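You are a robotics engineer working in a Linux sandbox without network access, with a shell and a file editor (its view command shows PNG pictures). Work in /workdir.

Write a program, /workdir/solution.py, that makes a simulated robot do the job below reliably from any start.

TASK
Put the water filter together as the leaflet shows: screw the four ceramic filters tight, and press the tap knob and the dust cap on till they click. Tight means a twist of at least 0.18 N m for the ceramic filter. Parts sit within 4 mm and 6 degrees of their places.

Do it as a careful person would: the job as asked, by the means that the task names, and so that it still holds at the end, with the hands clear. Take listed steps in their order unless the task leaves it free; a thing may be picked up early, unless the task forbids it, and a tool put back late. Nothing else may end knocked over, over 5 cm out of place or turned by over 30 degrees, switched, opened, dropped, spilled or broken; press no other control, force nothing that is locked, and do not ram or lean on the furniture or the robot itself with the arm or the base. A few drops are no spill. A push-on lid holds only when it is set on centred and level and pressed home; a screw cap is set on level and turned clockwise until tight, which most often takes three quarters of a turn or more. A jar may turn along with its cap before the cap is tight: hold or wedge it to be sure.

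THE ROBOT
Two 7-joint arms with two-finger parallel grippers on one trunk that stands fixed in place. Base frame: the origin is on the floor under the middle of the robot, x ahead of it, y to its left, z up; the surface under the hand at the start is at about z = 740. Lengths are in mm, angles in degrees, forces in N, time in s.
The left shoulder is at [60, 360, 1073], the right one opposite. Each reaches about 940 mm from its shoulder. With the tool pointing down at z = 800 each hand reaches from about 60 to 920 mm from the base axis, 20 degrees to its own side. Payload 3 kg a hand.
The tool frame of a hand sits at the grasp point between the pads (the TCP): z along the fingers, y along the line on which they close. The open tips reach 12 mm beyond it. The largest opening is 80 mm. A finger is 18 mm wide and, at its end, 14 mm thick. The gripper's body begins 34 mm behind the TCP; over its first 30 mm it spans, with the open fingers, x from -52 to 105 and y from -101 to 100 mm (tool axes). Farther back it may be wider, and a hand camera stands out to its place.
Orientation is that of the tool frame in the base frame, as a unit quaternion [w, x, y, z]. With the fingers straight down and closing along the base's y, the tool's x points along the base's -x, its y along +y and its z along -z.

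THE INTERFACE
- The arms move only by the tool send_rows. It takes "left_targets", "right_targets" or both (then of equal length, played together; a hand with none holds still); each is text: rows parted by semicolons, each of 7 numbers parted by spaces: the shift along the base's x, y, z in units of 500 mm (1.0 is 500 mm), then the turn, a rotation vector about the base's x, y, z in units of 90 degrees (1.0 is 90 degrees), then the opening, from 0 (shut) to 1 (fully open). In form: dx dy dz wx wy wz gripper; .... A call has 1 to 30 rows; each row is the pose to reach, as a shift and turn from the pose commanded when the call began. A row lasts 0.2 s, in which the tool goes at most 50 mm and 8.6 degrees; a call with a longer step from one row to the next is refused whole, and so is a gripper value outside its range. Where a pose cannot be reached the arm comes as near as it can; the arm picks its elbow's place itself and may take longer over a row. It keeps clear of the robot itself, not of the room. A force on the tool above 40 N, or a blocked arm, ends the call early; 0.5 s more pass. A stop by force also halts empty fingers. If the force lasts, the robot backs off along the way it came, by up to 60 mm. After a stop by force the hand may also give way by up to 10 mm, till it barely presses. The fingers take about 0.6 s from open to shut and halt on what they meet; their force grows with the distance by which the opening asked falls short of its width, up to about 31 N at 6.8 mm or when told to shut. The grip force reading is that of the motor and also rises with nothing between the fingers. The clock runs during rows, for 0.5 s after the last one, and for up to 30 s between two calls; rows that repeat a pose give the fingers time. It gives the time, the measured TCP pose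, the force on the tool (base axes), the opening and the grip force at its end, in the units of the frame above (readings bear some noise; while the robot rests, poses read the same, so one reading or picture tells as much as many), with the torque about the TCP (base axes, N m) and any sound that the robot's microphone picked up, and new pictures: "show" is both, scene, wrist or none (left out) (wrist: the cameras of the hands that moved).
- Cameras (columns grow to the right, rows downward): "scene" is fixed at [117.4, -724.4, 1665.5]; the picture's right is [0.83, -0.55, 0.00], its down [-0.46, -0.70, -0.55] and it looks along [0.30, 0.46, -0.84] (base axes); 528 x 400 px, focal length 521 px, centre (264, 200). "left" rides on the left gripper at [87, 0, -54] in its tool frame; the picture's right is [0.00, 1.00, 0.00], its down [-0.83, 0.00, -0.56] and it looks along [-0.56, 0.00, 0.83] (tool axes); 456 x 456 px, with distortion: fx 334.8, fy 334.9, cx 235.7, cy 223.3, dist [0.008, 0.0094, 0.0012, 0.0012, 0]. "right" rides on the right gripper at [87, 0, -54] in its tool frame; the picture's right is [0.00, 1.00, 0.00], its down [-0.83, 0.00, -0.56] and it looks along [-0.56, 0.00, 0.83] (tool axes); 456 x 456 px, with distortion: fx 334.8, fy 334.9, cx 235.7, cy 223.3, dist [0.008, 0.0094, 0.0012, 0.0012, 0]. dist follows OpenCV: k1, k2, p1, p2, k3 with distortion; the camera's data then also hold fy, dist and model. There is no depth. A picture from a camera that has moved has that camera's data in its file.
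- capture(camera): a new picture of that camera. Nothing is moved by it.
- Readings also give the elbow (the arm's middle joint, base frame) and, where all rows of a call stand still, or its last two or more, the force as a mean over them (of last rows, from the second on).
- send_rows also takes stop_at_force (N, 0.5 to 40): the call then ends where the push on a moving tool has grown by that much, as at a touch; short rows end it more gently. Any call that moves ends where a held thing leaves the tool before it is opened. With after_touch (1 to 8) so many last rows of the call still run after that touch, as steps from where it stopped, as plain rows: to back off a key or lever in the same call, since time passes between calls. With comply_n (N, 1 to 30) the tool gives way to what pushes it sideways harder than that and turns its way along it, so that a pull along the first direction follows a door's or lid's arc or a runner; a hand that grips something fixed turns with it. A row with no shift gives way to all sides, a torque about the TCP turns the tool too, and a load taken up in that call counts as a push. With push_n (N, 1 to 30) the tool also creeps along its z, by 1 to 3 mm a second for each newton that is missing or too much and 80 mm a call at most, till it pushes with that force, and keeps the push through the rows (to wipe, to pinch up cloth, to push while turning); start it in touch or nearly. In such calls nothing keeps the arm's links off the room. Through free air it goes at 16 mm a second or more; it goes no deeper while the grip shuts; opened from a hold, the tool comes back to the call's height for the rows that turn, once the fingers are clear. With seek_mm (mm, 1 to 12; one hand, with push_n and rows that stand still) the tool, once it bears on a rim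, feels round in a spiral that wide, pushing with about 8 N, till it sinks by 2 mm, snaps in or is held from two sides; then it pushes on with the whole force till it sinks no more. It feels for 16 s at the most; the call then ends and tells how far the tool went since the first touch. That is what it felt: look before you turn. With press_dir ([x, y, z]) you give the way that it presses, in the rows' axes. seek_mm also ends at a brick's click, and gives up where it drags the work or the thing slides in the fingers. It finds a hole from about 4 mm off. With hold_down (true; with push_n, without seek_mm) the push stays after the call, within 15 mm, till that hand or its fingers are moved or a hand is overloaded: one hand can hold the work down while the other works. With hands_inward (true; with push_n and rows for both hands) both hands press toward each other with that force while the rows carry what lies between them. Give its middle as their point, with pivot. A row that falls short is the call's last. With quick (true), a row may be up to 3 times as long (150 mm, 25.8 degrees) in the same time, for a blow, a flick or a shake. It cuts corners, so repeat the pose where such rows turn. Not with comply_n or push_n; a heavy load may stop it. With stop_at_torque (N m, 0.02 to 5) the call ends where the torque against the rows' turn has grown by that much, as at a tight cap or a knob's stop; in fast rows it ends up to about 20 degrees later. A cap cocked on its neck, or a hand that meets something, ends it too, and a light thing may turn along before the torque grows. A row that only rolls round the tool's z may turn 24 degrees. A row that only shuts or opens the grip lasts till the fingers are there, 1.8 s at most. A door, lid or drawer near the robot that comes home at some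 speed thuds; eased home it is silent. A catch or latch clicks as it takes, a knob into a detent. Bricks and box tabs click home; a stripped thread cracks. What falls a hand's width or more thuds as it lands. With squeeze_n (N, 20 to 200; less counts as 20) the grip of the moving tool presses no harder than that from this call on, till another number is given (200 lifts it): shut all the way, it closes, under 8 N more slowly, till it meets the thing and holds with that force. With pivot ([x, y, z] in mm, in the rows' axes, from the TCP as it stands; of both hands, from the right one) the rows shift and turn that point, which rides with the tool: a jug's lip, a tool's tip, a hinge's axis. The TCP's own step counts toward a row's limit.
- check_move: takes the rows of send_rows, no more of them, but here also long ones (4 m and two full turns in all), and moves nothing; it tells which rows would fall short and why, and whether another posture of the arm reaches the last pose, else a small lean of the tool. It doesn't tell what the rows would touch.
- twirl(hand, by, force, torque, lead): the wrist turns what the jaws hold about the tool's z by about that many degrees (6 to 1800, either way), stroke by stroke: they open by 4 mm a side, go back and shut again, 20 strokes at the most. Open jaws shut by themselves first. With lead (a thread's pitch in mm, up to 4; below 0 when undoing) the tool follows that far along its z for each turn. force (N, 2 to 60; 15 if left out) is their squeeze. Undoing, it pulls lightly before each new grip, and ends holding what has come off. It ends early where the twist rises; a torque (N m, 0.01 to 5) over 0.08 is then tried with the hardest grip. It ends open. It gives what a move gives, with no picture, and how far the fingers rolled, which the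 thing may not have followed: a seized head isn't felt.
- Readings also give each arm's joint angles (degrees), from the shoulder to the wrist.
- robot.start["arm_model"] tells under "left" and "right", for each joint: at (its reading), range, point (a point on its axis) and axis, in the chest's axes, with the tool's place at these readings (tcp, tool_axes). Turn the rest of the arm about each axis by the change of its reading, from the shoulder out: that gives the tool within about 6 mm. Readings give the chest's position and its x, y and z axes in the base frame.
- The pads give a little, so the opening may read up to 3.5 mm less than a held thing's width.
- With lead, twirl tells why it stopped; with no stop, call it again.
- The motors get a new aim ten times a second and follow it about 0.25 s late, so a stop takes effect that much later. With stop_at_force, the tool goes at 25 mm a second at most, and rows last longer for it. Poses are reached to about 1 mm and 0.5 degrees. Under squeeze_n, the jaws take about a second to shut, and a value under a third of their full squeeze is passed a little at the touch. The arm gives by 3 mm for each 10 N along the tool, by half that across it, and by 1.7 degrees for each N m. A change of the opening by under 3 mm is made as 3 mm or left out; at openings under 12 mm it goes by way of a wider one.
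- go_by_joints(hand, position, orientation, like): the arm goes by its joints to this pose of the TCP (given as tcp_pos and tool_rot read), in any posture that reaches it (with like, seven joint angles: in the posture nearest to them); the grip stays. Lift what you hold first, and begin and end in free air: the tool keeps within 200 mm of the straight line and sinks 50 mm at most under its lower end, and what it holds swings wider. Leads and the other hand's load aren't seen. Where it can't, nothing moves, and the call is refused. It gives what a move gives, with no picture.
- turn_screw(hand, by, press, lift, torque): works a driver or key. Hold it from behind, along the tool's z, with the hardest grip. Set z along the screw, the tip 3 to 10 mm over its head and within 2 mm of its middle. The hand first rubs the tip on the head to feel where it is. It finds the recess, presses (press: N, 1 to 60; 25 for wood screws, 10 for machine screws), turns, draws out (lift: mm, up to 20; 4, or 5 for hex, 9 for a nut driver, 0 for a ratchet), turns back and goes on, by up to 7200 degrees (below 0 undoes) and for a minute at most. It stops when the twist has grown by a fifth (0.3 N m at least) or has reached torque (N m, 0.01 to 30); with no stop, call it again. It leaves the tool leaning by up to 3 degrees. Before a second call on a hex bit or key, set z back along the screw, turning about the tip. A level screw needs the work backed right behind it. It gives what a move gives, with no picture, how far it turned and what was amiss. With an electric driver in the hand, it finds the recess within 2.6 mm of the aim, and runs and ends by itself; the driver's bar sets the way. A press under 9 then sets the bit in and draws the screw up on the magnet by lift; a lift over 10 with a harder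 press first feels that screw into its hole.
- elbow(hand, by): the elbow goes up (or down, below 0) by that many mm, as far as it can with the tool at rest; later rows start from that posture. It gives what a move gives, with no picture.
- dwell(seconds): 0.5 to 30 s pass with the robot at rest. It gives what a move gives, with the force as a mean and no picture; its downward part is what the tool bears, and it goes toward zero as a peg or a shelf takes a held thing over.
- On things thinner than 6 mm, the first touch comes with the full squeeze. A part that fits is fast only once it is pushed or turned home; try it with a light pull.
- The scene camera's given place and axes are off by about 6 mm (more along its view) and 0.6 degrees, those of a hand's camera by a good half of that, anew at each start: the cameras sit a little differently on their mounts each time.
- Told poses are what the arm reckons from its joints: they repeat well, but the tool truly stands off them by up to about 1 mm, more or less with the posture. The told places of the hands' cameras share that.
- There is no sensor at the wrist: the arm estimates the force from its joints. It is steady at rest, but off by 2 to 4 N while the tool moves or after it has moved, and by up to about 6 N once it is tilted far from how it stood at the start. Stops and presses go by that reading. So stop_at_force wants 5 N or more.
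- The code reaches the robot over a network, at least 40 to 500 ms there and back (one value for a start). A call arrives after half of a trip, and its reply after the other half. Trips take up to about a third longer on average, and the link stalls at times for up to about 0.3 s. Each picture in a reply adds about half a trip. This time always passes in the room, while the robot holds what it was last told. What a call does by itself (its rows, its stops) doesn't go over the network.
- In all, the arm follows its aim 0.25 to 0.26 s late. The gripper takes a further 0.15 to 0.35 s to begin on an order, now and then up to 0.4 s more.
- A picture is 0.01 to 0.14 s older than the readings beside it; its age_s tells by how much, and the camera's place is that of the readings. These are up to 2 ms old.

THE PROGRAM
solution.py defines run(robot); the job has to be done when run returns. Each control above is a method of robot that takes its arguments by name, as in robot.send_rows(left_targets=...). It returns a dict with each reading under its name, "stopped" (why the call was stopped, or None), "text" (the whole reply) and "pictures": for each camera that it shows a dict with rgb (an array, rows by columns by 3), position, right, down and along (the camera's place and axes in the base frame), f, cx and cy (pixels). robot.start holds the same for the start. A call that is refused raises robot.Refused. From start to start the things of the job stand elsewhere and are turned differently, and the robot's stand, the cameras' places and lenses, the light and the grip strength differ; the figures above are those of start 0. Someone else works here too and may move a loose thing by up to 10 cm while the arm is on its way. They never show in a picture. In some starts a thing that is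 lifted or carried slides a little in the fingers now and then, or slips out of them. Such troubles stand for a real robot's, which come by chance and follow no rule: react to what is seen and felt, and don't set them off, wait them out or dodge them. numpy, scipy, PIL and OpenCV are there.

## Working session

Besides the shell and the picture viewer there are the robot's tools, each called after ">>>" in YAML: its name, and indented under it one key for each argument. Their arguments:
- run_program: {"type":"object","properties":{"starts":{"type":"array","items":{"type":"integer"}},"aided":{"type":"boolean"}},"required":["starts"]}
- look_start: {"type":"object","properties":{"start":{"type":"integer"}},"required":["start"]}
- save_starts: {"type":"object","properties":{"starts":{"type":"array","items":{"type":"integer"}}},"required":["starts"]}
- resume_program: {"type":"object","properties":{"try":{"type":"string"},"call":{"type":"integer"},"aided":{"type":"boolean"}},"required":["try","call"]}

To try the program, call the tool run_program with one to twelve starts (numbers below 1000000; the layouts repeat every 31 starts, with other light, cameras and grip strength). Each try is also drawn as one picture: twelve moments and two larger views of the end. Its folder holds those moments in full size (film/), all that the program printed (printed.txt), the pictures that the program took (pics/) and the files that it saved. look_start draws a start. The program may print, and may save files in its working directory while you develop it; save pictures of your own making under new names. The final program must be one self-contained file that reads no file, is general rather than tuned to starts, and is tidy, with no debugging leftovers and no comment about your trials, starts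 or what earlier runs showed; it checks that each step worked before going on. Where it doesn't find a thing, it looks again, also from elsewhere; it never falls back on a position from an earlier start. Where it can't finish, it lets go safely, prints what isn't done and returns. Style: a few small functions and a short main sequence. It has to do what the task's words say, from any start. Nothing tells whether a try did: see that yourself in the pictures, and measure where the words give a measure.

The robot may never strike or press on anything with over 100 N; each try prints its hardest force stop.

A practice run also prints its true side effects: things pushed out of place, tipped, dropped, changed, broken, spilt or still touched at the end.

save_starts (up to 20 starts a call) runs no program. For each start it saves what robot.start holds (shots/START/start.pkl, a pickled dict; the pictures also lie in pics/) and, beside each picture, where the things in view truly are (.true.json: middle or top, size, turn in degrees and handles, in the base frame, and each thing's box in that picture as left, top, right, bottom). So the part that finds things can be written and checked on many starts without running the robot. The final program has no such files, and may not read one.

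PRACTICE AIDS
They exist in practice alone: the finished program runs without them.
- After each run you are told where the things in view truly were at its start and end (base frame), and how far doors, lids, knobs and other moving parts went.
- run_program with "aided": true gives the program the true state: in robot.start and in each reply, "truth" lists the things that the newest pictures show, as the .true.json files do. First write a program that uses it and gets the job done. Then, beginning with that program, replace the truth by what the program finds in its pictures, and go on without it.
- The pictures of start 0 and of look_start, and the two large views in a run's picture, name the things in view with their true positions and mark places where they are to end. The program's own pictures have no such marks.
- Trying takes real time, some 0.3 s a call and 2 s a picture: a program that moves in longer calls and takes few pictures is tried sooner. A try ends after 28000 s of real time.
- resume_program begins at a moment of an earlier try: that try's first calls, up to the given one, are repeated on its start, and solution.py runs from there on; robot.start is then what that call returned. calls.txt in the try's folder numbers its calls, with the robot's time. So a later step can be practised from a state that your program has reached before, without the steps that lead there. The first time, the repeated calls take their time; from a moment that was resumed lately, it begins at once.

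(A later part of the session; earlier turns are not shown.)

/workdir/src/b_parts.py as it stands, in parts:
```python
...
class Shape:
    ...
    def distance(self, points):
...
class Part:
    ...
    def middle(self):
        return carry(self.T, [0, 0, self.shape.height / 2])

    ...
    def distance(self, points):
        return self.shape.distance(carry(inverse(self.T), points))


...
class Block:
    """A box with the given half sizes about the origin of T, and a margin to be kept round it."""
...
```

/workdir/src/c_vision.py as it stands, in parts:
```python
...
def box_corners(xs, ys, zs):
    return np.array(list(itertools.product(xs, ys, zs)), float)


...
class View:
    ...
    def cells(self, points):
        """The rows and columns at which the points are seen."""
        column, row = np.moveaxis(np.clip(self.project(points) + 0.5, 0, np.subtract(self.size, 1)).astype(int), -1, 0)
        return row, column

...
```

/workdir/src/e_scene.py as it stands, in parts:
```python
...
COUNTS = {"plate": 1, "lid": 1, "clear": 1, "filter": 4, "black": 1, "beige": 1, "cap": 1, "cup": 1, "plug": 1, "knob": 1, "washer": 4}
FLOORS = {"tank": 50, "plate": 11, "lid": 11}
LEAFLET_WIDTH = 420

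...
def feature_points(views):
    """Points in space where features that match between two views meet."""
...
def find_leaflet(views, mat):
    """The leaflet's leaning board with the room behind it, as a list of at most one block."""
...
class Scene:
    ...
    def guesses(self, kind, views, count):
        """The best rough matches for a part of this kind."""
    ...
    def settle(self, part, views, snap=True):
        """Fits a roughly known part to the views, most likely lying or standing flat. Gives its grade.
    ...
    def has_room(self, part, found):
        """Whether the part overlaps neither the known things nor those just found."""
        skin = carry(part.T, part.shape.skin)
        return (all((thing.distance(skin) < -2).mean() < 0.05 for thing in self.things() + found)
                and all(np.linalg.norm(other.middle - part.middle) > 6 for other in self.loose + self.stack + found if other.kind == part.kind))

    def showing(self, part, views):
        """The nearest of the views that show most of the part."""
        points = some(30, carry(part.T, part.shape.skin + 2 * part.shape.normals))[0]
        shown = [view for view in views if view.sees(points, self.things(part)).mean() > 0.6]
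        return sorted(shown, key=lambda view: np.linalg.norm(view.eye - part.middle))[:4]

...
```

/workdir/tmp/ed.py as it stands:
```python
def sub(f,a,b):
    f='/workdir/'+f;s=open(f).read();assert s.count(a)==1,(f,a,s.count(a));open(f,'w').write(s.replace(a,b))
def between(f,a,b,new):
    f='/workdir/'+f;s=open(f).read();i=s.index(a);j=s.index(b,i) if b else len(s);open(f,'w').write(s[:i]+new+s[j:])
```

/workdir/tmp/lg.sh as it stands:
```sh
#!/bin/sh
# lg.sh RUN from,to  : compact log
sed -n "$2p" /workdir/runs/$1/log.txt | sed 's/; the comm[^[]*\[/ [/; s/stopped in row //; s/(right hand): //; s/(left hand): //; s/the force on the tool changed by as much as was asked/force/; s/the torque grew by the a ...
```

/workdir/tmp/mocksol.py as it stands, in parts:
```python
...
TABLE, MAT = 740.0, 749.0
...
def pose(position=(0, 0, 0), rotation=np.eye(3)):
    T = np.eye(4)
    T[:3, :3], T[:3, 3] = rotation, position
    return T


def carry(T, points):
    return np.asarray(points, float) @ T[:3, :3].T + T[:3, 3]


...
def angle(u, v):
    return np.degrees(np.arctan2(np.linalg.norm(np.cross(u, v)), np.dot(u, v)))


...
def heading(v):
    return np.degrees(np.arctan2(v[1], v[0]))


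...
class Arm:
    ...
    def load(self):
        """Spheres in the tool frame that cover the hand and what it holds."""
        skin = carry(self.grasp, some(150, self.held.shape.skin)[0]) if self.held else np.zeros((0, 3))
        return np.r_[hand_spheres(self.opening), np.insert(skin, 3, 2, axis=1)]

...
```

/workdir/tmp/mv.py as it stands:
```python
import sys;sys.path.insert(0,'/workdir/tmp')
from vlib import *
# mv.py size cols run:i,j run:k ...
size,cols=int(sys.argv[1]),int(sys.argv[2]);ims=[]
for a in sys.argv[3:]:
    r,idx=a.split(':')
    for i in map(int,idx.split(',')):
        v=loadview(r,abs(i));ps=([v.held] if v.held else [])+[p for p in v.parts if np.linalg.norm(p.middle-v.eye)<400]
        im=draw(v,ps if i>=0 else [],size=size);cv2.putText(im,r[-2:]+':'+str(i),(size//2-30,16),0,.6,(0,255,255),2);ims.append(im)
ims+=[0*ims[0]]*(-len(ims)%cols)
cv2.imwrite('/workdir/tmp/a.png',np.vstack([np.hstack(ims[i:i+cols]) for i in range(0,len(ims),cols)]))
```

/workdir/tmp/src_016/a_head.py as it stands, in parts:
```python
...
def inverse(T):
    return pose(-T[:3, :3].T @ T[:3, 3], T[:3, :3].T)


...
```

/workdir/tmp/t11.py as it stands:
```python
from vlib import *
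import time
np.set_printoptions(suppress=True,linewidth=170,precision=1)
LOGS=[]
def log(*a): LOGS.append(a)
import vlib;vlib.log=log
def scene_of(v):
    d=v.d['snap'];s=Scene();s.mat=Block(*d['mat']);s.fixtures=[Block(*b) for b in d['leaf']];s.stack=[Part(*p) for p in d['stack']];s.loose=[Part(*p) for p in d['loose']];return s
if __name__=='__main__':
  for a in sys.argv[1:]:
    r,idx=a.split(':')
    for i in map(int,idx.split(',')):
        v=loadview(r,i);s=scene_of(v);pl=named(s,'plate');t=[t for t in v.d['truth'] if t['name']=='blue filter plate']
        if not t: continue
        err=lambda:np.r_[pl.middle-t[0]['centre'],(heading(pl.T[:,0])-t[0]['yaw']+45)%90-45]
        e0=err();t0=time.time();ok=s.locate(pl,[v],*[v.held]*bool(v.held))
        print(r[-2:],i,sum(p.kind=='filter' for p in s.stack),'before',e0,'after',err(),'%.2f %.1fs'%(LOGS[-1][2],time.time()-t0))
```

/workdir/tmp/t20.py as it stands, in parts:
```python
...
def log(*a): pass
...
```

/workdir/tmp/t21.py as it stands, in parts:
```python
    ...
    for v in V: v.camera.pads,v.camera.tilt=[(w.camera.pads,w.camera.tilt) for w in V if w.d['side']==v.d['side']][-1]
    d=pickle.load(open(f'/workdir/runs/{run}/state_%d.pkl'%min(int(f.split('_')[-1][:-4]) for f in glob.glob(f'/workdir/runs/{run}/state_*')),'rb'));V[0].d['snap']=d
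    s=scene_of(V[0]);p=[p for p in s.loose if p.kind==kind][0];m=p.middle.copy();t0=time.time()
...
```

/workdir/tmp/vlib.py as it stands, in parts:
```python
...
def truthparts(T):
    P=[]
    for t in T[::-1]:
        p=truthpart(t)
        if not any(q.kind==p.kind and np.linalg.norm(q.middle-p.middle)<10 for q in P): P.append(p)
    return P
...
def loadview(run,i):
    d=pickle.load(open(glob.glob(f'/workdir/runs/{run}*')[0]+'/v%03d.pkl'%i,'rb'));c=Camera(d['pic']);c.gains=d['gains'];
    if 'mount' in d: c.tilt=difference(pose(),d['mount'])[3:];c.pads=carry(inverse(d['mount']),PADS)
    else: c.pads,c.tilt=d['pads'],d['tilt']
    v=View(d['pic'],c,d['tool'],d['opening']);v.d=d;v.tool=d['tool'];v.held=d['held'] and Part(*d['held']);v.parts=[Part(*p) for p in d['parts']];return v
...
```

>>> run_program:
  starts: [49,50,60,92]
  aided: true

```text
start 49: the program ran to its end; ended at 1263 s after 627 calls; force stops 0; side effects: none; picture: runs/028_start49/film.png
truly, at the start (base frame, mm): steel filter tank middle [455.0, 0.0, 819.0], turned -104.0 degrees; black cartridge middle [552.0, -362.0, 789.0], turned -103.0 degrees; beige cartridge middle [531.0, -427.0, 789.0], turned 90.0 degrees; blue filter plate middle [700.0, 141.0, 769.0], turned 79.0 degrees; red rubber washer middle [357.0, -295.0, 753.0], turned 68.0 degrees; red rubber washer middle [559.0, -529.0, 744.0], turned 53.0 degrees; red rubber washer middle [627.0, -203.0, 753.0], turned -149.0 degrees; red rubber washer middle [347.0, -235.0, 752.0], turned 93.0 degrees; clear upper tank middle [706.0, 448.0, 795.0], turned -113.0 degrees; blue filter lid middle [439.0, 427.0, 762.0], turned 151.0 degrees; white filler cup middle [435.0, 147.0, 762.0], turned 96.0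 degrees; yellow felt plug middle [645.0, 270.0, 766.0], turned -32.0 degrees; red tap knob middle [538.0, -204.0, 762.0], turned 104.0 degrees; ceramic filter middle [671.0, -128.0, 767.0], turned -52.0 degrees; ceramic filter middle [472.0, -256.0, 767.0], turned -86.0 degrees; ceramic filter middle [415.0, -334.0, 767.0], turned -47.0 degrees
truly, at the end (base frame, mm): steel filter tank middle [455.0, 0.0, 819.0], turned -104.0 degrees; black cartridge middle [480.0, 26.0, 839.0], turned -56.0 degrees; beige cartridge middle [465.0, -35.0, 839.0], turned 150.0 degrees; blue filter plate middle [700.0, 141.0, 769.0], turned 79.0 degrees; red rubber washer middle [357.0, -295.0, 753.0], turned 68.0 degrees; red rubber washer middle [559.0, -529.0, 744.0], turned 53.0 degrees; red rubber washer middle [347.0, -235.0, 752.0], turned 93.0 degrees; clear upper tank middle [706.0, 448.0, 795.0], turned -113.0 degrees; blue filter lid middle [439.0, 427.0, 762.0], turned 151.0 degrees; white filler cup middle [435.0, 147.0, 762.0], turned 96.0 degrees; yellow felt plug middle [645.0, 270.0, 766.0], turned -32.0 degrees; red tap knob middle [377.0, 18.0, 831.0], turned 67.0 degrees; ceramic filter middle [670.0, -127.0, 767.0], turned -52.0 degrees; ceramic filter middle [472.0, -258.0, 768.0], turned -86.0 degrees; ceramic filter middle [414.0, -332.0, 768.0], turned -47.0 degrees; ceramic filter middle [485.0, -329.0, 768.0], turned 146.0 degrees
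Trouble: the knob does not go into its seat
Trouble: the knob is not where it was
Trouble: the knob does not go into its seat
Trouble: no plate was found
Trouble: no plate was found
Trouble: no plate was found
Trouble: no plate was found
Trouble: no plate was found
Trouble: no plate was found
Trouble: no plate was found
Trouble: no plate was found
Not done: too much trouble with one step; not mounted: plate, washer, washer, washer, washer, filter, filter, filter, filter, clear, lid, cup, plug, cap

start 50: the program ran to its end; ended at 1949 s after 981 calls; force stops 2, the hardest at 40 N; side effects: none; picture: runs/028_start50/film.png
truly, at the start (base frame, mm): steel filter tank middle [473.0, -2.0, 819.0], turned -91.0 degrees; black cartridge middle [390.0, -352.0, 789.0], turned -107.0 degrees; beige cartridge middle [285.0, -246.0, 789.0], turned 138.0 degrees; blue filter plate middle [523.0, 188.0, 769.0], turned -91.0 degrees; red rubber washer middle [316.0, -7.0, 753.0], turned -168.0 degrees; red rubber washer middle [317.0, 67.0, 753.0], turned -19.0 degrees; red rubber washer middle [467.0, -465.0, 752.0], turned 29.0 degrees; red rubber washer middle [485.0, -150.0, 753.0], turned 176.0 degrees; clear upper tank middle [542.0, 430.0, 798.0], turned 161.0 degrees; blue filter lid middle [349.0, 291.0, 762.0], turned -91.0 degrees; white filler cup middle [337.0, 136.0, 762.0], turned -142.0 degrees; yellow felt plug middle [409.0, 428.0, 766.0], turned -26.0 degrees; red tap knob middle [464.0, -364.0, 762.0], turned -68.0 degrees; ceramic filter middle [264.0, 4.0, 767.0], turned 166.0 degrees; ceramic filter middle [606.0, -76.0, 767.0], turned 160.0 degrees; ceramic filter middle [344.0, -542.0, 758.0], turned 171.0 degrees
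truly, at the end (base frame, mm): steel filter tank middle [474.0, 0.0, 819.0], turned -90.0 degrees; blue filter plate middle [493.0, 0.0, 902.0], turned -90.0 degrees; clear upper tank middle [494.0, 1.0, 942.0], turned 102.0 degrees; blue filter lid middle [495.0, 2.0, 997.0], turned -121.0 degrees; white filler cup middle [495.0, 3.0, 1010.0], turned -142.0 degrees; red tap knob middle [393.0, 0.0, 831.0], turned 69.0 degrees; ceramic filter middle [522.0, 30.0, 941.0], turned -129.0 degrees; ceramic filter middle [463.0, -30.0, 941.0], turned 147.0 degrees; ceramic filter middle [523.0, -30.0, 941.0], turned -176.0 degrees; ceramic filter middle [462.0, 30.0, 941.0], turned -165.0 degrees; black dust cap middle [495.0, 3.0, 1034.0], turned -78.0 degrees
Trouble: the knob slipped
Trouble: the left arm finds no free way
Trouble: the filter could not be gripped where it was
Trouble: the filter could not be gripped where it was
Trouble: no filter was found
Trouble: the filter is not where it was
Trouble: no filter was found
Trouble: no filter was found
The water filter is put together.

start 60: the program ran to its end; ended at 1546 s after 851 calls; force stops 0; side effects: none; picture: runs/028_start60/film.png
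truly, at the start (base frame, mm): steel filter tank middle [572.0, 20.0, 819.0], turned -90.0 degrees; black cartridge middle [380.0, 94.0, 789.0], turned -167.0 degrees; beige cartridge middle [615.0, -147.0, 789.0], turned -130.0 degrees; blue filter plate middle [618.0, 210.0, 769.0], turned -90.0 degrees; red rubber washer middle [470.0, 159.0, 753.0], turned -129.0 degrees; red rubber washer middle [362.0, -24.0, 753.0], turned -116.0 degrees; red rubber washer middle [387.0, -242.0, 753.0], turned 146.0 degrees; red rubber washer middle [669.0, -485.0, 744.0], turned -131.0 degrees; clear upper tank middle [601.0, 496.0, 797.0], turned 0.0 degrees; blue filter lid middle [442.0, 310.0, 762.0], turned -90.0 degrees; white filler cup middle [355.0, 177.0, 762.0], turned -101.0 degrees; yellow felt plug middle [620.0, 337.0, 766.0], turned -117.0 degrees; red tap knob middle [469.0, -400.0, 762.0], turned -119.0 degrees; ceramic filter middle [548.0, -93.0, 767.0], turned 92.0 degrees; ceramic filter middle [490.0, -252.0, 767.0], turned 32.0 degrees; ceramic filter middle [668.0, -329.0, 767.0], turned -169.0 degrees
truly, at the end (base frame, mm): steel filter tank middle [571.0, 22.0, 819.0], turned -94.0 degrees; blue filter plate middle [590.0, 21.0, 902.0], turned -94.0 degrees; clear upper tank middle [591.0, 20.0, 942.0], turned -125.0 degrees; blue filter lid middle [591.0, 19.0, 997.0], turned -124.0 degrees; white filler cup middle [591.0, 19.0, 1010.0], turned -180.0 degrees; yellow felt plug middle [593.0, 19.0, 1018.0], turned -132.0 degrees; red tap knob middle [491.0, 28.0, 831.0], turned 178.0 degrees; black dust cap middle [591.0, 19.0, 1034.0], turned -97.0 degrees
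Trouble: the knob does not sit as it should
Trouble: the fingers did not get hold of the washer
Trouble: the right arm finds no free way
The water filter is put together.

start 92: the program ran to its end; ended at 2221 s after 1054 calls; force stops 0; side effects: none; picture: runs/028_start92/film.png
truly, at the start (base frame, mm): steel filter tank middle [692.0, 36.0, 819.0], turned 132.0 degrees; black cartridge middle [708.0, -158.0, 789.0], turned -118.0 degrees; beige cartridge middle [480.0, -269.0, 789.0], turned 81.0 degrees; blue filter plate middle [715.0, 251.0, 769.0], turned -89.0 degrees; red rubber washer middle [571.0, -282.0, 753.0], turned 32.0 degrees; red rubber washer middle [519.0, 5.0, 753.0], turned -31.0 degrees; red rubber washer middle [768.0, -198.0, 753.0], turned 71.0 degrees; red rubber washer middle [777.0, -528.0, 744.0], turned 131.0 degrees; clear upper tank middle [760.0, 452.0, 798.0], turned 49.0 degrees; blue filter lid middle [538.0, 349.0, 762.0], turned -89.0 degrees; white filler cup middle [574.0, 210.0, 762.0], turned 165.0 degrees; yellow felt plug middle [456.0, 159.0, 766.0], turned 111.0 degrees; red tap knob middle [799.0, -136.0, 762.0], turned -14.0 degrees; ceramic filter middle [503.0, -179.0, 767.0], turned -150.0 degrees; ceramic filter middle [638.0, -341.0, 768.0], turned -67.0 degrees; ceramic filter middle [748.0, -456.0, 759.0], turned 102.0 degrees
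truly, at the end (base frame, mm): steel filter tank middle [664.0, -15.0, 819.0], turned 131.0 degrees; blue filter plate middle [650.0, -26.0, 902.0], turned -138.0 degrees; clear upper tank middle [650.0, -26.0, 942.0], turned -44.0 degrees; blue filter lid middle [649.0, -26.0, 997.0], turned -122.0 degrees; white filler cup middle [649.0, -26.0, 1010.0], turned 148.0 degrees; yellow felt plug middle [649.0, -26.0, 1018.0], turned 114.0 degrees; red tap knob middle [725.0, 38.0, 831.0], turned 86.0 degrees; ceramic filter middle [693.0, -29.0, 941.0], turned -35.0 degrees; ceramic filter middle [608.0, -24.0, 941.0], turned 44.0 degrees; ceramic filter middle [653.0, 16.0, 941.0], turned 102.0 degrees; black dust cap middle [649.0, -26.0, 1034.0], turned 139.0 degrees
Trouble: no grip brings the knob to its seat
Trouble: the hand did not get to the knob
Trouble: the hand did not get to the knob
Trouble: the black slipped
Trouble: the left arm finds no free way
The water filter is put together.
```

```bash
cd /workdir; sh tmp/lg.sh 028_start49 1,4 900 | sed 's/v[0-9]*//g' | cut -c1-900; grep -n "TROUBLE\|==" runs/028_start49/log.txt | sed 's/v[0-9]*v//g' | head -12 | cut -c1-100;  sh tmp/lg.sh 028_start49 6,34 120 | grep -v truth-est
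```

```text
  23 calibration right 0.71 [-3.35 -0.45  7.81] [-0.05  0.18 -0.04]
  26 calibration left 0.66 [1.02 0.28 8.57] [-0.25  0.48  0.02]
  30 base tank 0.62 [-0.1 -0.1  0.6  0.  -0.  -0. ]
  92 [('tank', 472, -4, 819), ('lid', 438, 426, 763), ('clear', 705, 448, 795), ('filter', 472, -255, 768), ('filter', 417, -333, 768), ('filter', 484, -328, 768), ('filter', 671, -127, 768), ('black', 553, -361, 789), ('beige', 532, -426, 789), ('cap', 660, -454, 756), ('cup', 434, 146, 763), ('plug', 644, 270, 767), ('knob', 539, -203, 762), ('washer', 559, -528, 744), ('washer', 627, -202, 753), ('washer', 358, -295, 753), ('washer', 348, -235, 752)]
6:  92 == ('knob', 'tank', (98, 0, 64)) wall 204 call 52
54:  99 TROUBLE the knob does not go into its seat
60: 107 == ('knob', 'tank', (98, 0, 64)) wall 307 call 141
64: 113 TROUBLE the knob is not where it was
66: 124 == ('knob', 'tank', (98, 0, 64)) wall 341 call 162
135: 141 TROUBLE the knob does not go into its seat
142: 173 == ('knob', 'tank', (98, 0, 64)) wall 532 call 314
159: 180 == ('beige', 'tank', (0, 32, 50)) wall 567 call 338
175: 187 == ('black', 'tank', (0, -32, 50)) wall 598 call 363
192: 193 == ('plate', 'tank', (0, 0, 133)) wall 626 call 386
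193: 193 TROUBLE no plate was found
196: 230 == ('plate', 'tank', (0, 0, 133)) wall 690 call 420
  92 == ('knob', 'tank', (98, 0, 64)) wall 204 call 52
  94 plan knob [ 539. -203.  762.] 8.96 5.57 right 90.0 [ 18.  14.  -0. 137.  -4.  29. -89.]
v20  95 look knob 0.74 0.8 [-0.5 -0.3 -1.4 -0.2  0.2  1. ]
v21  96 look knob 0.74 0.7 [-0.1 -0.5  1.2  1.8  0.7  0.3]
  96 gripped 24.5 25.6 [-0.   0.   0.2]
v22  96 grasp knob 0.68 [ 0.  -0.2 -0.3  0.   0.   0. ] opening 24.5
  96 put 3.38 True [377.  19. 813.] [ 70.  33.   6. 124. -79.  98. -21.]
v23  97 grasp knob 0.6 [ 0.2  0.  -0.  -0.   0.  -0. ] opening 24.5
  98 base tank 0.73 [ 0.6  1.1 -0.7 -0.  -0.  -2.5]
v24  98 grasp knob 0.65 [-0.1 -0.   0.   0.   0.  -0. ] opening 24.5
  99 base tank 0.55 [ 0.7 -0.1 -0.5 -0.  -0.  -1.8]
  99   call 74 {'force': 10} | 6 force [] [-1.1, -5.0, -1.1] [376.8  28.9 859.8]
  99 down [ 0.1 -0.5 20.3 -0.2  0.3 -0.1] -1.1
  99   call 77 {'force': 10} | 5 force [] [-0.9, -3.9, -0.4] [375.9  29.2 859.8]
  99 down [-0.6  0.  20.3  0.1 -0.  -0. ] -0.4
  99   call 80 {'force': 10} | 5 force [] [0.8, -4.9, -0.3] [378.2  29.3 859.6]
  99 down [ 1.8 -0.1 20.1 -0.2 -0.3 -0.1] -0.3
  99   call 83 {'force': 10} | 5 force [] [0.6, -6.7, -0.6] [378.1  31.1 859.9]
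  99 down [ 1.6  1.8 20.4 -0.  -0.1 -0. ] -0.6
  99   call 86 {'force': 10} | 5 force [] [1.3, -6.0, 0.0] [376.   30.4 859.6]
  99 down [-0.5  1.1 20.1 -0.  -0.1 -0. ] 0.0
  99   call 89 {'force': 10} | 5 force [] [-0.1, -4.9, -1.7] [375.1  29.6 859.8]
  99 down [-1.4  0.3 20.3 -0.  -0.1 -0. ] -1.7
  99   call 92 {'force': 10} | 5 force [] [0.0, -5.0, -3.2] [375.8  27.6 859.7]
  99 down [-1.  -1.7 20.2  0.   0.4 -0.3] -3.2
  99   call 95 {'force': 10} | 5 force [] [2.1, -4.3, -1.5] [377.7  27.9 859.8]
```

```bash
cd /workdir/tmp; export OMP_NUM_THREADS=1; sh lg.sh 028_start49 142,158 120 | grep -v truth-est; python mv.py 340 4 028_start49:23,24,-24,12,13,14,16,17
```

```text
 173 == ('knob', 'tank', (98, 0, 64)) wall 532 call 314
 176 plan knob [ 540. -150.  762.] 6.92 3.21 right 90.0 [ 34.  15. -11. 135.   6.  30. -40.]
v61 177 look knob 0.72 0.78 [ 0.1  0.2 -1.8 -1.4  1.1  1.1]
v62 178 look knob 0.65 0.57 [-0.5 -0.   1.3  1.6 -0.9  0.5]
 178 gripped 24.7 25.6 [-0.7 -0.  -0.4]
v63 178 grasp knob 0.6 [-0.  -0.1  0.6  0.   0.   0. ] opening 24.7
 178 put 3.65 True [377.  21. 815.] [ 64.  29.  12. 133. -93.  95. -18.]
v64 179 grasp knob 0.68 [ 0. -0.  0.  0. -0.  0.] opening 24.7
 179 base tank 0.73 [ 0.1  1.  -2.6 -0.  -0.  -0.3]
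v65 179 grasp knob 0.7 [ 0. -0. -0.  0. -0. -0.] opening 24.7
 180 base tank 0.53 [ 0.9 -0.2 -0.8 -0.  -0.   2. ]
 180   call 335 {'force': 10} | 14 force [] [2.1, -4.7, 1.2] [369.9  20.7 842.8]
 180 down [-0.5  0.4  2.6 -0.3 -0.3  0.2] 1.2
 180   call 336 {'force': 26} | 12 force ['heard: snap'] [0.1, -4.8, 0.3] [369.5  20.8 841.8]
```

View /workdir/tmp/a.png

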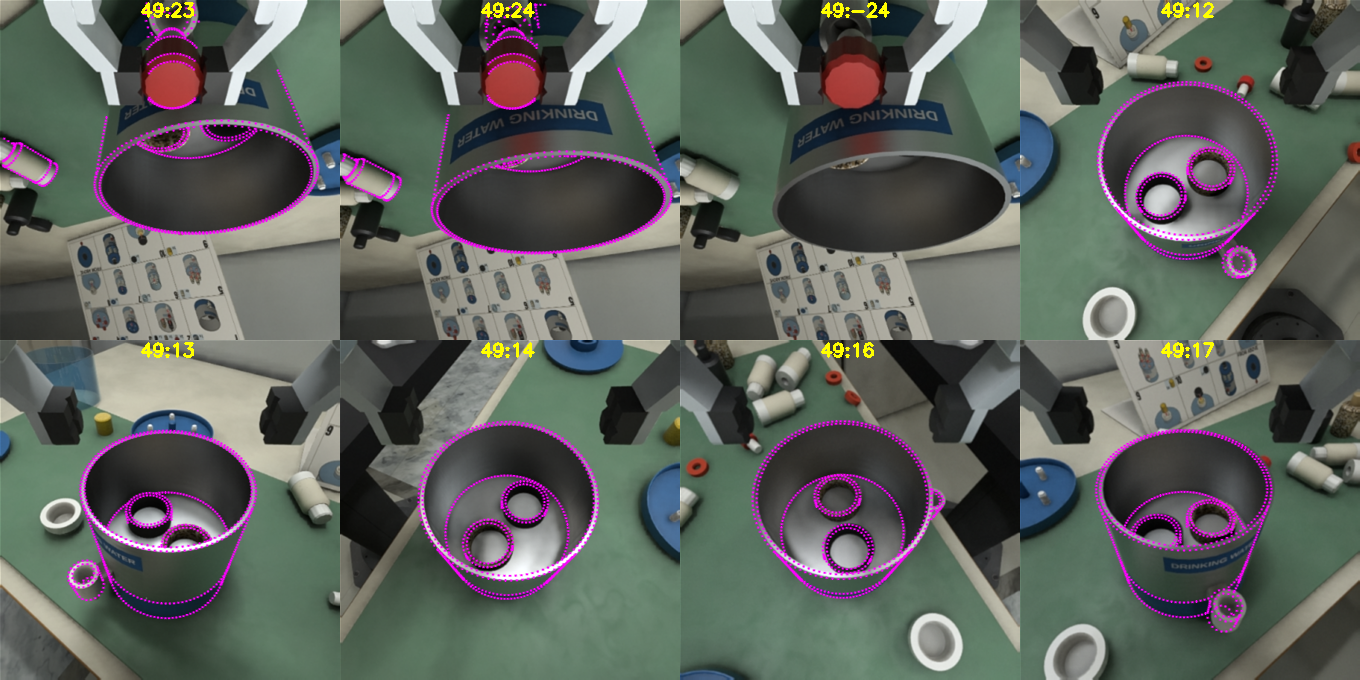

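```bash
cd /workdir/tmp; export OMP_NUM_THREADS=1; sed -n 5p ../runs/028_start49/log.txt | cut -c1-200; cat > t24.py <<'EOF'
from t11 import *
run,kind=sys.argv[1:3];n=int(sys.argv[3]) if len(sys.argv)>3 else 20
V=[loadview(run,i) for i in range(n)]
for v in V: v.camera.pads,v.camera.tilt=[(w.camera.pads,w.camera.tilt) for w in V if w.d['side']==v.d['side']][-1]
d=pickle.load(open(f'/workdir/runs/{run}/state_%d.pkl'%min(int(f.split('_')[-1][:-4]) for f in glob.glob(f'/workdir/runs/{run}/state_*')),'rb'));V[0].d['snap']=d
s=scene_of(V[0]);s.loose=[p for p in s.loose if p.kind!=kind];print('mat',s.mat.T[:3,3],s.mat.half,heading(s.mat.T[:,0]))
T=[t for t in truthparts([t for v in V for t in v.d['truth'] or []]) if t.kind==kind]
for t in T:
    near=s.showing(t,V);print('truth',t.middle,t.tilt,'fix',[f.distance(carry(t.T,t.shape.skin)).min() for f in s.fixtures],[V.index(v) for v in near],near and s.settle(t,near),t.middle)
for p in s.guesses(kind,V,2*COUNTS[kind]+3):
    near=s.showing(p,V);m=p.middle.copy();print(m,near and round(s.settle(p,near),2),p.middle,s.has_room(p,[]))
EOF
python t24.py 028_start49 plate
```

```text
  92 leaflet [[[694.0, 123.0, 741.0], [789.0, -490.0, 741.0]]]
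mat [529.5  19.5 740. ] [179.5 458.5   9. ] 0.0
truth [700. 141. 769.] 0 fix [np.float64(-41.777844015664584)] [5, 6, 18, 1] 0.5647630588198934 [697.  138.5 769.4]
[696.  138.  769.5] 0.56 [696.9 138.6 769.4] False
[438.  420.  769.5] [] [438.  420.  769.5] True
[720.  162.  760.5] 0.12 [719.4 161.1 760.5] False
[696.  168.  769.5] 0.09 [696.5 171.8 769.5] False
[654.  210.  769.5] 0.06 [656.  210.9 769.5] True
```

```bash
cd /workdir/tmp; export OMP_NUM_THREADS=1; grep -H leaflet ../runs/02[2-8]*/log.txt | sed 's/.*runs.//; s/.log.txt//' | awk '!s[substr($1,10,2)]++' | cut -c1-110; cat > t25.py <<'EOF'
from t11 import *
def surveyviews(run):
    V=[loadview(run,i) for i in range(20)]
    for v in V: v.camera.pads,v.camera.tilt=[(w.camera.pads,w.camera.tilt) for w in V if w.d['side']==v.d['side']][-1]
    d=pickle.load(open(f'/workdir/runs/{run}/state_%d.pkl'%min(int(f.split('_')[-1][:-4]) for f in glob.glob(f'/workdir/runs/{run}/state_*')),'rb'));V[0].d['snap']=d
    return V,scene_of(V[0])
if __name__=='__main__':
  out=[]
  for run in sys.argv[1:]:
    V,s=surveyviews(run);b=s.fixtures[0];u,h=np.meshgrid(np.arange(-340,340,2.),np.arange(180,-180,-2.));P=carry(b.T,np.dstack([u,h,0*u+98]))
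    ims=np.array([np.where(((v.free[v.cells(P)]>0)&((v.eye-b.T[:3,3])@b.T[:3,2]>150))[...,None],v.image[v.cells(P)],np.nan) for v in V])
    im=np.nan_to_num(np.nanmean(ims,0))[:,:,::-1].clip(0,255).astype(np.uint8).copy()
    pts=carry(inverse(b.T),feature_points(V));pts=pts[np.abs(pts[:,2]-98)<4]
    for x,y,_ in pts: cv2.circle(im,(int((x+340)/2),int((180-y)/2)),1,(255,0,255),-1)
    for x in (-1,1): cv2.line(im,(int((x*b.half[0]+340)/2),0),(int((x*b.half[0]+340)/2),180),(0,255,0))
    cv2.putText(im,run[-2:]+' %d'%angle(b.T[:3,2],Z),(5,16),0,.5,(0,255,255),1);out.append(im)
  out+=[0*out[0]]*(-len(out)%4);cv2.imwrite('a.png',np.vstack([np.hstack(out[i:i+4]) for i in range(0,len(out),4)]))
EOF
python t25.py 028_start49 028_start50 028_start60 028_start92 022_start62 022_start64 022_start66 022_start67 022_start68 022_start69 025_start40 2>&1 | grep -v Warn | tail -3
```

```text
022_start62:  84 leaflet [[[655.0, -35.0, 741.0], [656.0, -546.0, 741.0]]]
022_start64:  98 leaflet [[[804.0, -48.0, 741.0], [734.0, -543.0, 741.0]]]
022_start66:  89 leaflet [[[701.0, -52.0, 741.0], [642.0, -553.0, 741.0]]]
022_start67:  94 leaflet [[[697.0, -6.0, 741.0], [632.0, -476.0, 741.0]]]
022_start68:  84 leaflet [[[695.0, -10.0, 741.0], [636.0, -464.0, 741.0]]]
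022_start69:  93 leaflet [[[788.0, -1.0, 741.0], [742.0, -496.0, 741.0]]]
025_start40:  71 leaflet [[[675.0, -24.0, 741.0], [718.0, -494.0, 741.0]]]
028_start49:  92 leaflet [[[694.0, 123.0, 741.0], [789.0, -490.0, 741.0]]]
028_start50:  83 leaflet [[[652.0, -52.0, 741.0], [660.0, -551.0, 741.0]]]
028_start60:  90 leaflet [[[799.0, -16.0, 741.0], [719.0, -474.0, 741.0]]]
028_start92:  90 leaflet [[[894.0, -23.0, 741.0], [825.0, -490.0, 741.0]]]
  im=np.nan_to_num(np.nanmean(ims,0))[:,:,::-1].clip(0,255).astype(np.uint8).copy()
```

View /workdir/tmp/a.png

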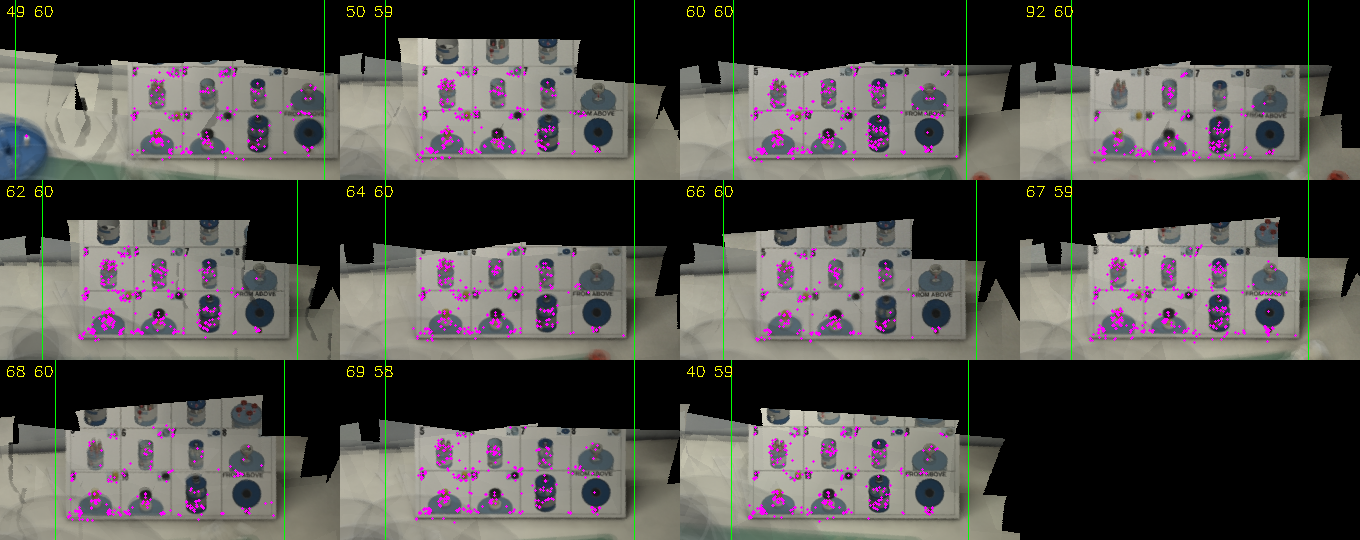

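```bash
cd /workdir/tmp; export OMP_NUM_THREADS=1; python - <<'EOF'
from ed import *
between('src/e_scene.py','    across, foot = carry(inverse(frame), best)','def attitudes','''    foot, across = (TABLE - frame[2, 3]) / frame[2, 1], np.arange(-400, 400, 2)
    places = carry(frame, box_corners(across, foot + np.arange(0, 150, 2), [0]).reshape(len(across), -1, 3))
    shown = [ndimage.minimum_filter(view.free[view.cells(places)], 7) for view in views]
    lines = sum(seen * ndimage.gaussian_filter(np.log(view.image[view.cells(places)].mean(2) + 20), 1, order=(0, 2))
                for view, seen in zip(views, shown)) / (sum(shown) + 0.5)
    printed = np.minimum(lines.clip(0).mean(1), 0.002)
    middle = across[ndimage.uniform_filter1d(printed, LEAFLET_WIDTH // 2, mode="constant").argmax()]
    log("prof", printed)
    return [Block(frame @ pose([middle, foot + 140, -98]), [LEAFLET_WIDTH / 2 + 15, 180, 100])]


''')
EOF
cat > t26.py <<'EOF'
from t25 import *
out=[]
for run in sys.argv[1:]:
    V,s=surveyviews(run);b=find_leaflet(V,s.mat)[0];u,h=np.meshgrid(np.arange(-340,340,2.),np.arange(80,-180,-2.));P=carry(b.T,np.dstack([u,h,0*u+98]))
    w=np.array([v.free[v.cells(P)] for v in V])[...,None];im=((np.array([v.image[v.cells(P)] for v in V])*w).sum(0)/(w.sum(0)+1e-6))[:,:,::-1].clip(0,255).astype(np.uint8).copy()
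    for x in (-1,1): cv2.line(im,(int((x*b.half[0]+340)/2),0),(int((x*b.half[0]+340)/2),180),(0,255,0))
    g=np.zeros((40,340,3),np.uint8);pr=LOGS[-1][1];c=ndimage.uniform_filter1d(pr,210,mode='constant').argmax()
    for x in range(340):
        if 0<=x-170+c<len(pr): cv2.line(g,(x,39),(x,int(39-pr[x-170+c]/pr.max()*38)),(200,200,200))
    cv2.putText(im,run[-2:],(5,16),0,.5,(0,255,255),1);out.append(np.vstack([im,g]))
out+=[0*out[0]]*(-len(out)%4);cv2.imwrite('a.png',np.vstack([np.hstack(out[i:i+4]) for i in range(0,len(out),4)]))
EOF
cat > surveys.txt <<'EOF'
028_start49 028_start50 028_start60 028_start92 022_start62 022_start64 022_start66 022_start67 022_start68 022_start69 025_start40
EOF
python t26.py $(cat surveys.txt) 2>&1 | tail -3
```

```text
(no output)
```

View /workdir/tmp/a.png

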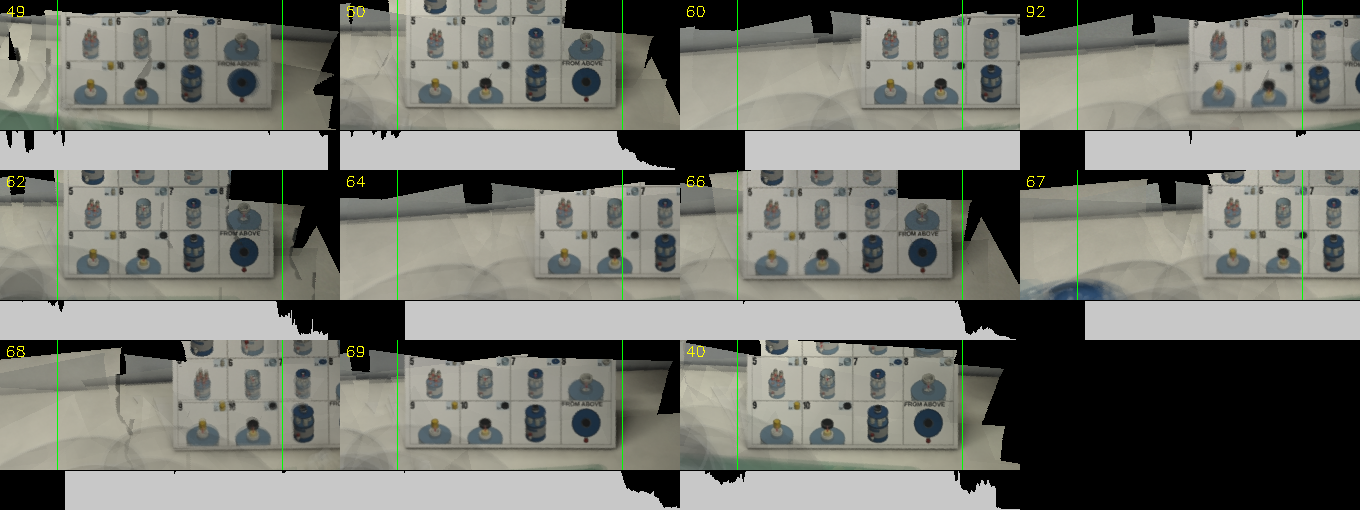

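```bash
cd /workdir/tmp; export OMP_NUM_THREADS=1; python - <<'EOF'
from ed import *
between('src/e_scene.py','    lines = sum(seen','    log("prof"','''    lines = sum(seen * ndimage.convolve1d(np.log(view.image[view.cells(places)].mean(2) + 20), [1, 0, -2, 0, 1])
                for view, seen in zip(views, shown)) / (sum(shown) + 0.5)
    printed = np.minimum(lines.max(1), 0.2)
    middle = across[ndimage.uniform_filter1d(printed, LEAFLET_WIDTH // 2, mode="constant").argmax()]
''')
sub('src/e_scene.py','foot + np.arange(0, 150, 2)','foot + np.arange(30, 150, 2)')
EOF
python t26.py $(cat surveys.txt) 2>&1 | tail -3
```

```text
(no output)
```

View /workdir/tmp/a.png

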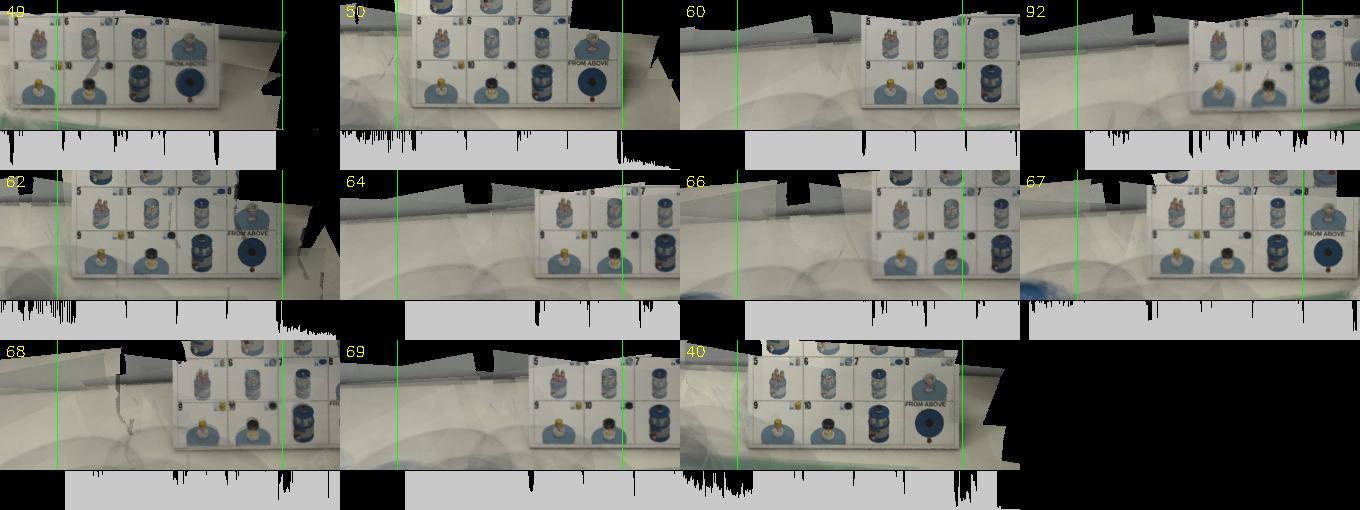

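```bash
cd /workdir/tmp; export OMP_NUM_THREADS=1; python - <<'EOF'
from ed import *
between('src/e_scene.py','    foot, across = (TABLE','    return [Block(frame @','''    foot, across = (TABLE - frame[2, 3]) / frame[2, 1], np.arange(-400, 400, 2)
    places = carry(frame, box_corners(across, foot + np.arange(20, 160, 4), [0]).reshape(len(across), -1, 3))
    shown = [view.free[view.cells(places)] for view in views]
    lines = sum(seen * ndimage.convolve1d(np.log(view.image[view.cells(places)].mean(2) + 20), [1, 0, -2, 0, 1], axis=0)
                for view, seen in zip(views, shown)) / (sum(shown) + 0.5)
    lines = ndimage.maximum_filter1d(np.median(lines, axis=1), 3)
    log("prof", lines.clip(0))
    grid_lines = sum(np.interp(across + offset, across, lines) for offset in LEAFLET_LINES)
    covered = (np.abs(carry(inverse(frame), best)[:, 0] - across[:, None]) < LEAFLET_LINES[-1] + 10).sum(1)
    middle = across[np.argmax(grid_lines * covered ** 2.0)]
''')
sub('src/e_scene.py','LEAFLET_WIDTH / 2 + 15','LEAFLET_LINES[-1] + 22')
sub('src/e_scene.py','LEAFLET_WIDTH = 420','LEAFLET_LINES = np.linspace(-203, 203, 5)  # the upright lines between its pictures')
EOF
sed -i "s/c=ndimage.uniform_filter1d(pr,210,mode='constant').argmax()/c=200/" t26.py
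python t26.py $(cat surveys.txt) 2>&1 | tail -3
```

```text
(no output)
```

View /workdir/tmp/a.png

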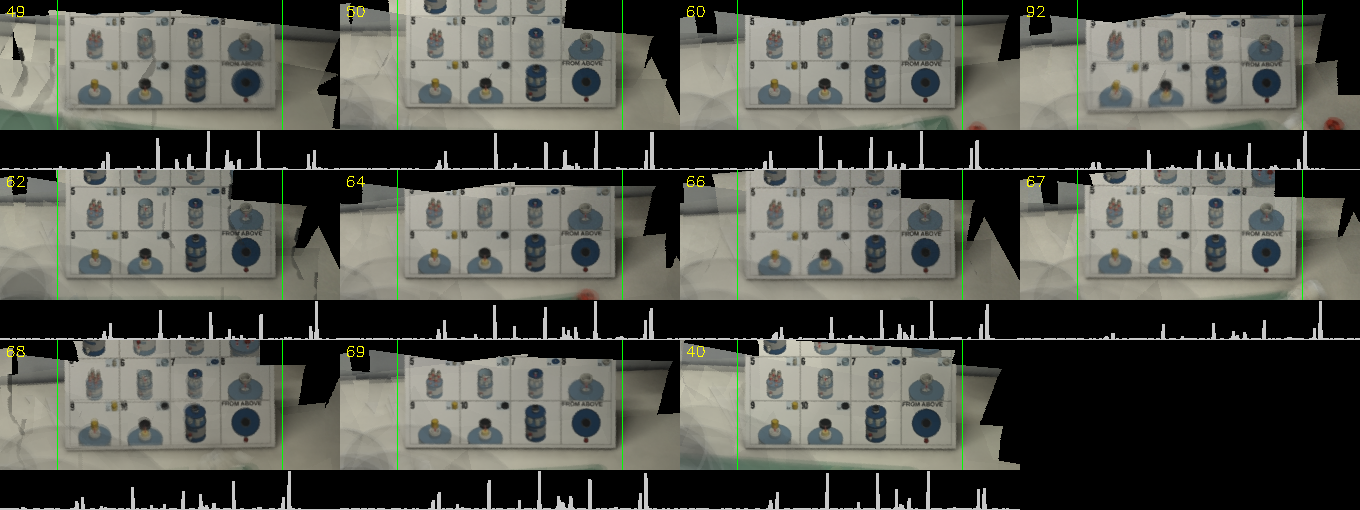

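```bash
cd /workdir; sed -i '/log("prof"/d' src/e_scene.py; grep -n "TROUBLE\|shove\|plan filter\|REFUSED" runs/028_start50/log.txt | sed 's/v[0-9]*v//g' | cut -c1-200; echo;  grep -n "TROUBLE\|REFUSED" runs/028_start60/log.txt runs/028_start92/log.txt | sed 's/v[0-9]*v//g; s/runs.028_//; s/.log.txt//' | cut -c1-220
```

```text
14:  87   REFUSED go_by_joints [22.0, -3.0, 24.0, 135.0, -42.0, 78.0, -102.0] -> [39.0, 2.0, 15.0, 133.0, -52.0, 82.0, -82.0] [432.0, -111.0, 1009.0] the knob slipped
15:  87 TROUBLE the knob slipped
123: 171 TROUBLE the left arm finds no free way
161: 203 plan filter [264.   3. 768.] 6.67 4.48 right 64.0 [  46.   20.   22.  128.  -24.   61. -167.]
171: 208 plan filter [ 520. -230.  789.] 1.56 0.94 right 0.0 [ 13.   3.   3. 141.  -0.  36.   1.]
196: 220 plan filter [ 558. -490.  762.] 8.92 6.14 right 90.0 [ -27.   25.    6.  120.   10.   45. -142.]
205: 223 plan filter [ 520. -230.  789.] 1.8 1.03 right 0.0 [ 13.   3.   3. 141.  -0.  36.   1.]
227: 234 shove filter [ 618. -346.  759.] 19.59 right [ 620. -284.  765.] [ 615. -409.  765.]
228: 235 TROUBLE the filter could not be gripped where it was
230: 246 shove filter [606. -76. 768.] 36.76 right [ 584. -135.  774.] [610. -64. 774.]
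231: 247 TROUBLE the filter could not be gripped where it was
233: 257 plan filter [656.  -5. 759.] 7.23 5.06 left 64.0 [ 10.  51.  17.  78.  16.  63. -91.]
243: 260 plan filter [520. 230. 789.] 1.9 1.09 left 0.0 [ 10.   3.   5. 141.  -0.  36. -29.]
271: 266 TROUBLE no filter was found
273: 278 plan filter [338. 129. 789.] 1.23 0.92 right 0.0 [ 54.  15.   6. 124.  -2.  41. -29.]
275: 279 TROUBLE the filter is not where it was
277: 310 TROUBLE no filter was found
279: 343 TROUBLE no filter was found
281: 368 plan filter [ 344. -542.  759.] 10.83 8.62 right 90.0 [ 10.  -2. -36. 159.  -8.  35.  80.]
291: 372 plan filter [ 520. -230.  789.] 2.05 1.08 right 0.0 [ 13.   3.   3. 141.  -0.  36.   1.]

start60:28:  97 TROUBLE the knob does not sit as it should
start60:90: 145 TROUBLE the fingers did not get hold of the washer
start60:266: 223 TROUBLE the right arm finds no free way
start92:61: 122 TROUBLE no grip brings the knob to its seat
start92:66: 130 TROUBLE the hand did not get to the knob
start92:71: 142 TROUBLE the hand did not get to the knob
start92:106: 224   REFUSED go_by_joints [11.0, 14.0, 5.0, 114.0, -0.0, 52.0, -91.0] -> [14.0, 7.0, 5.0, 123.0, 0.0, 50.0, -116.0] [583.0, -172.0, 987.0] the black slipped
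start92:107: 224 TROUBLE the black slipped
start92:260: 310 TROUBLE the left arm finds no free way
```

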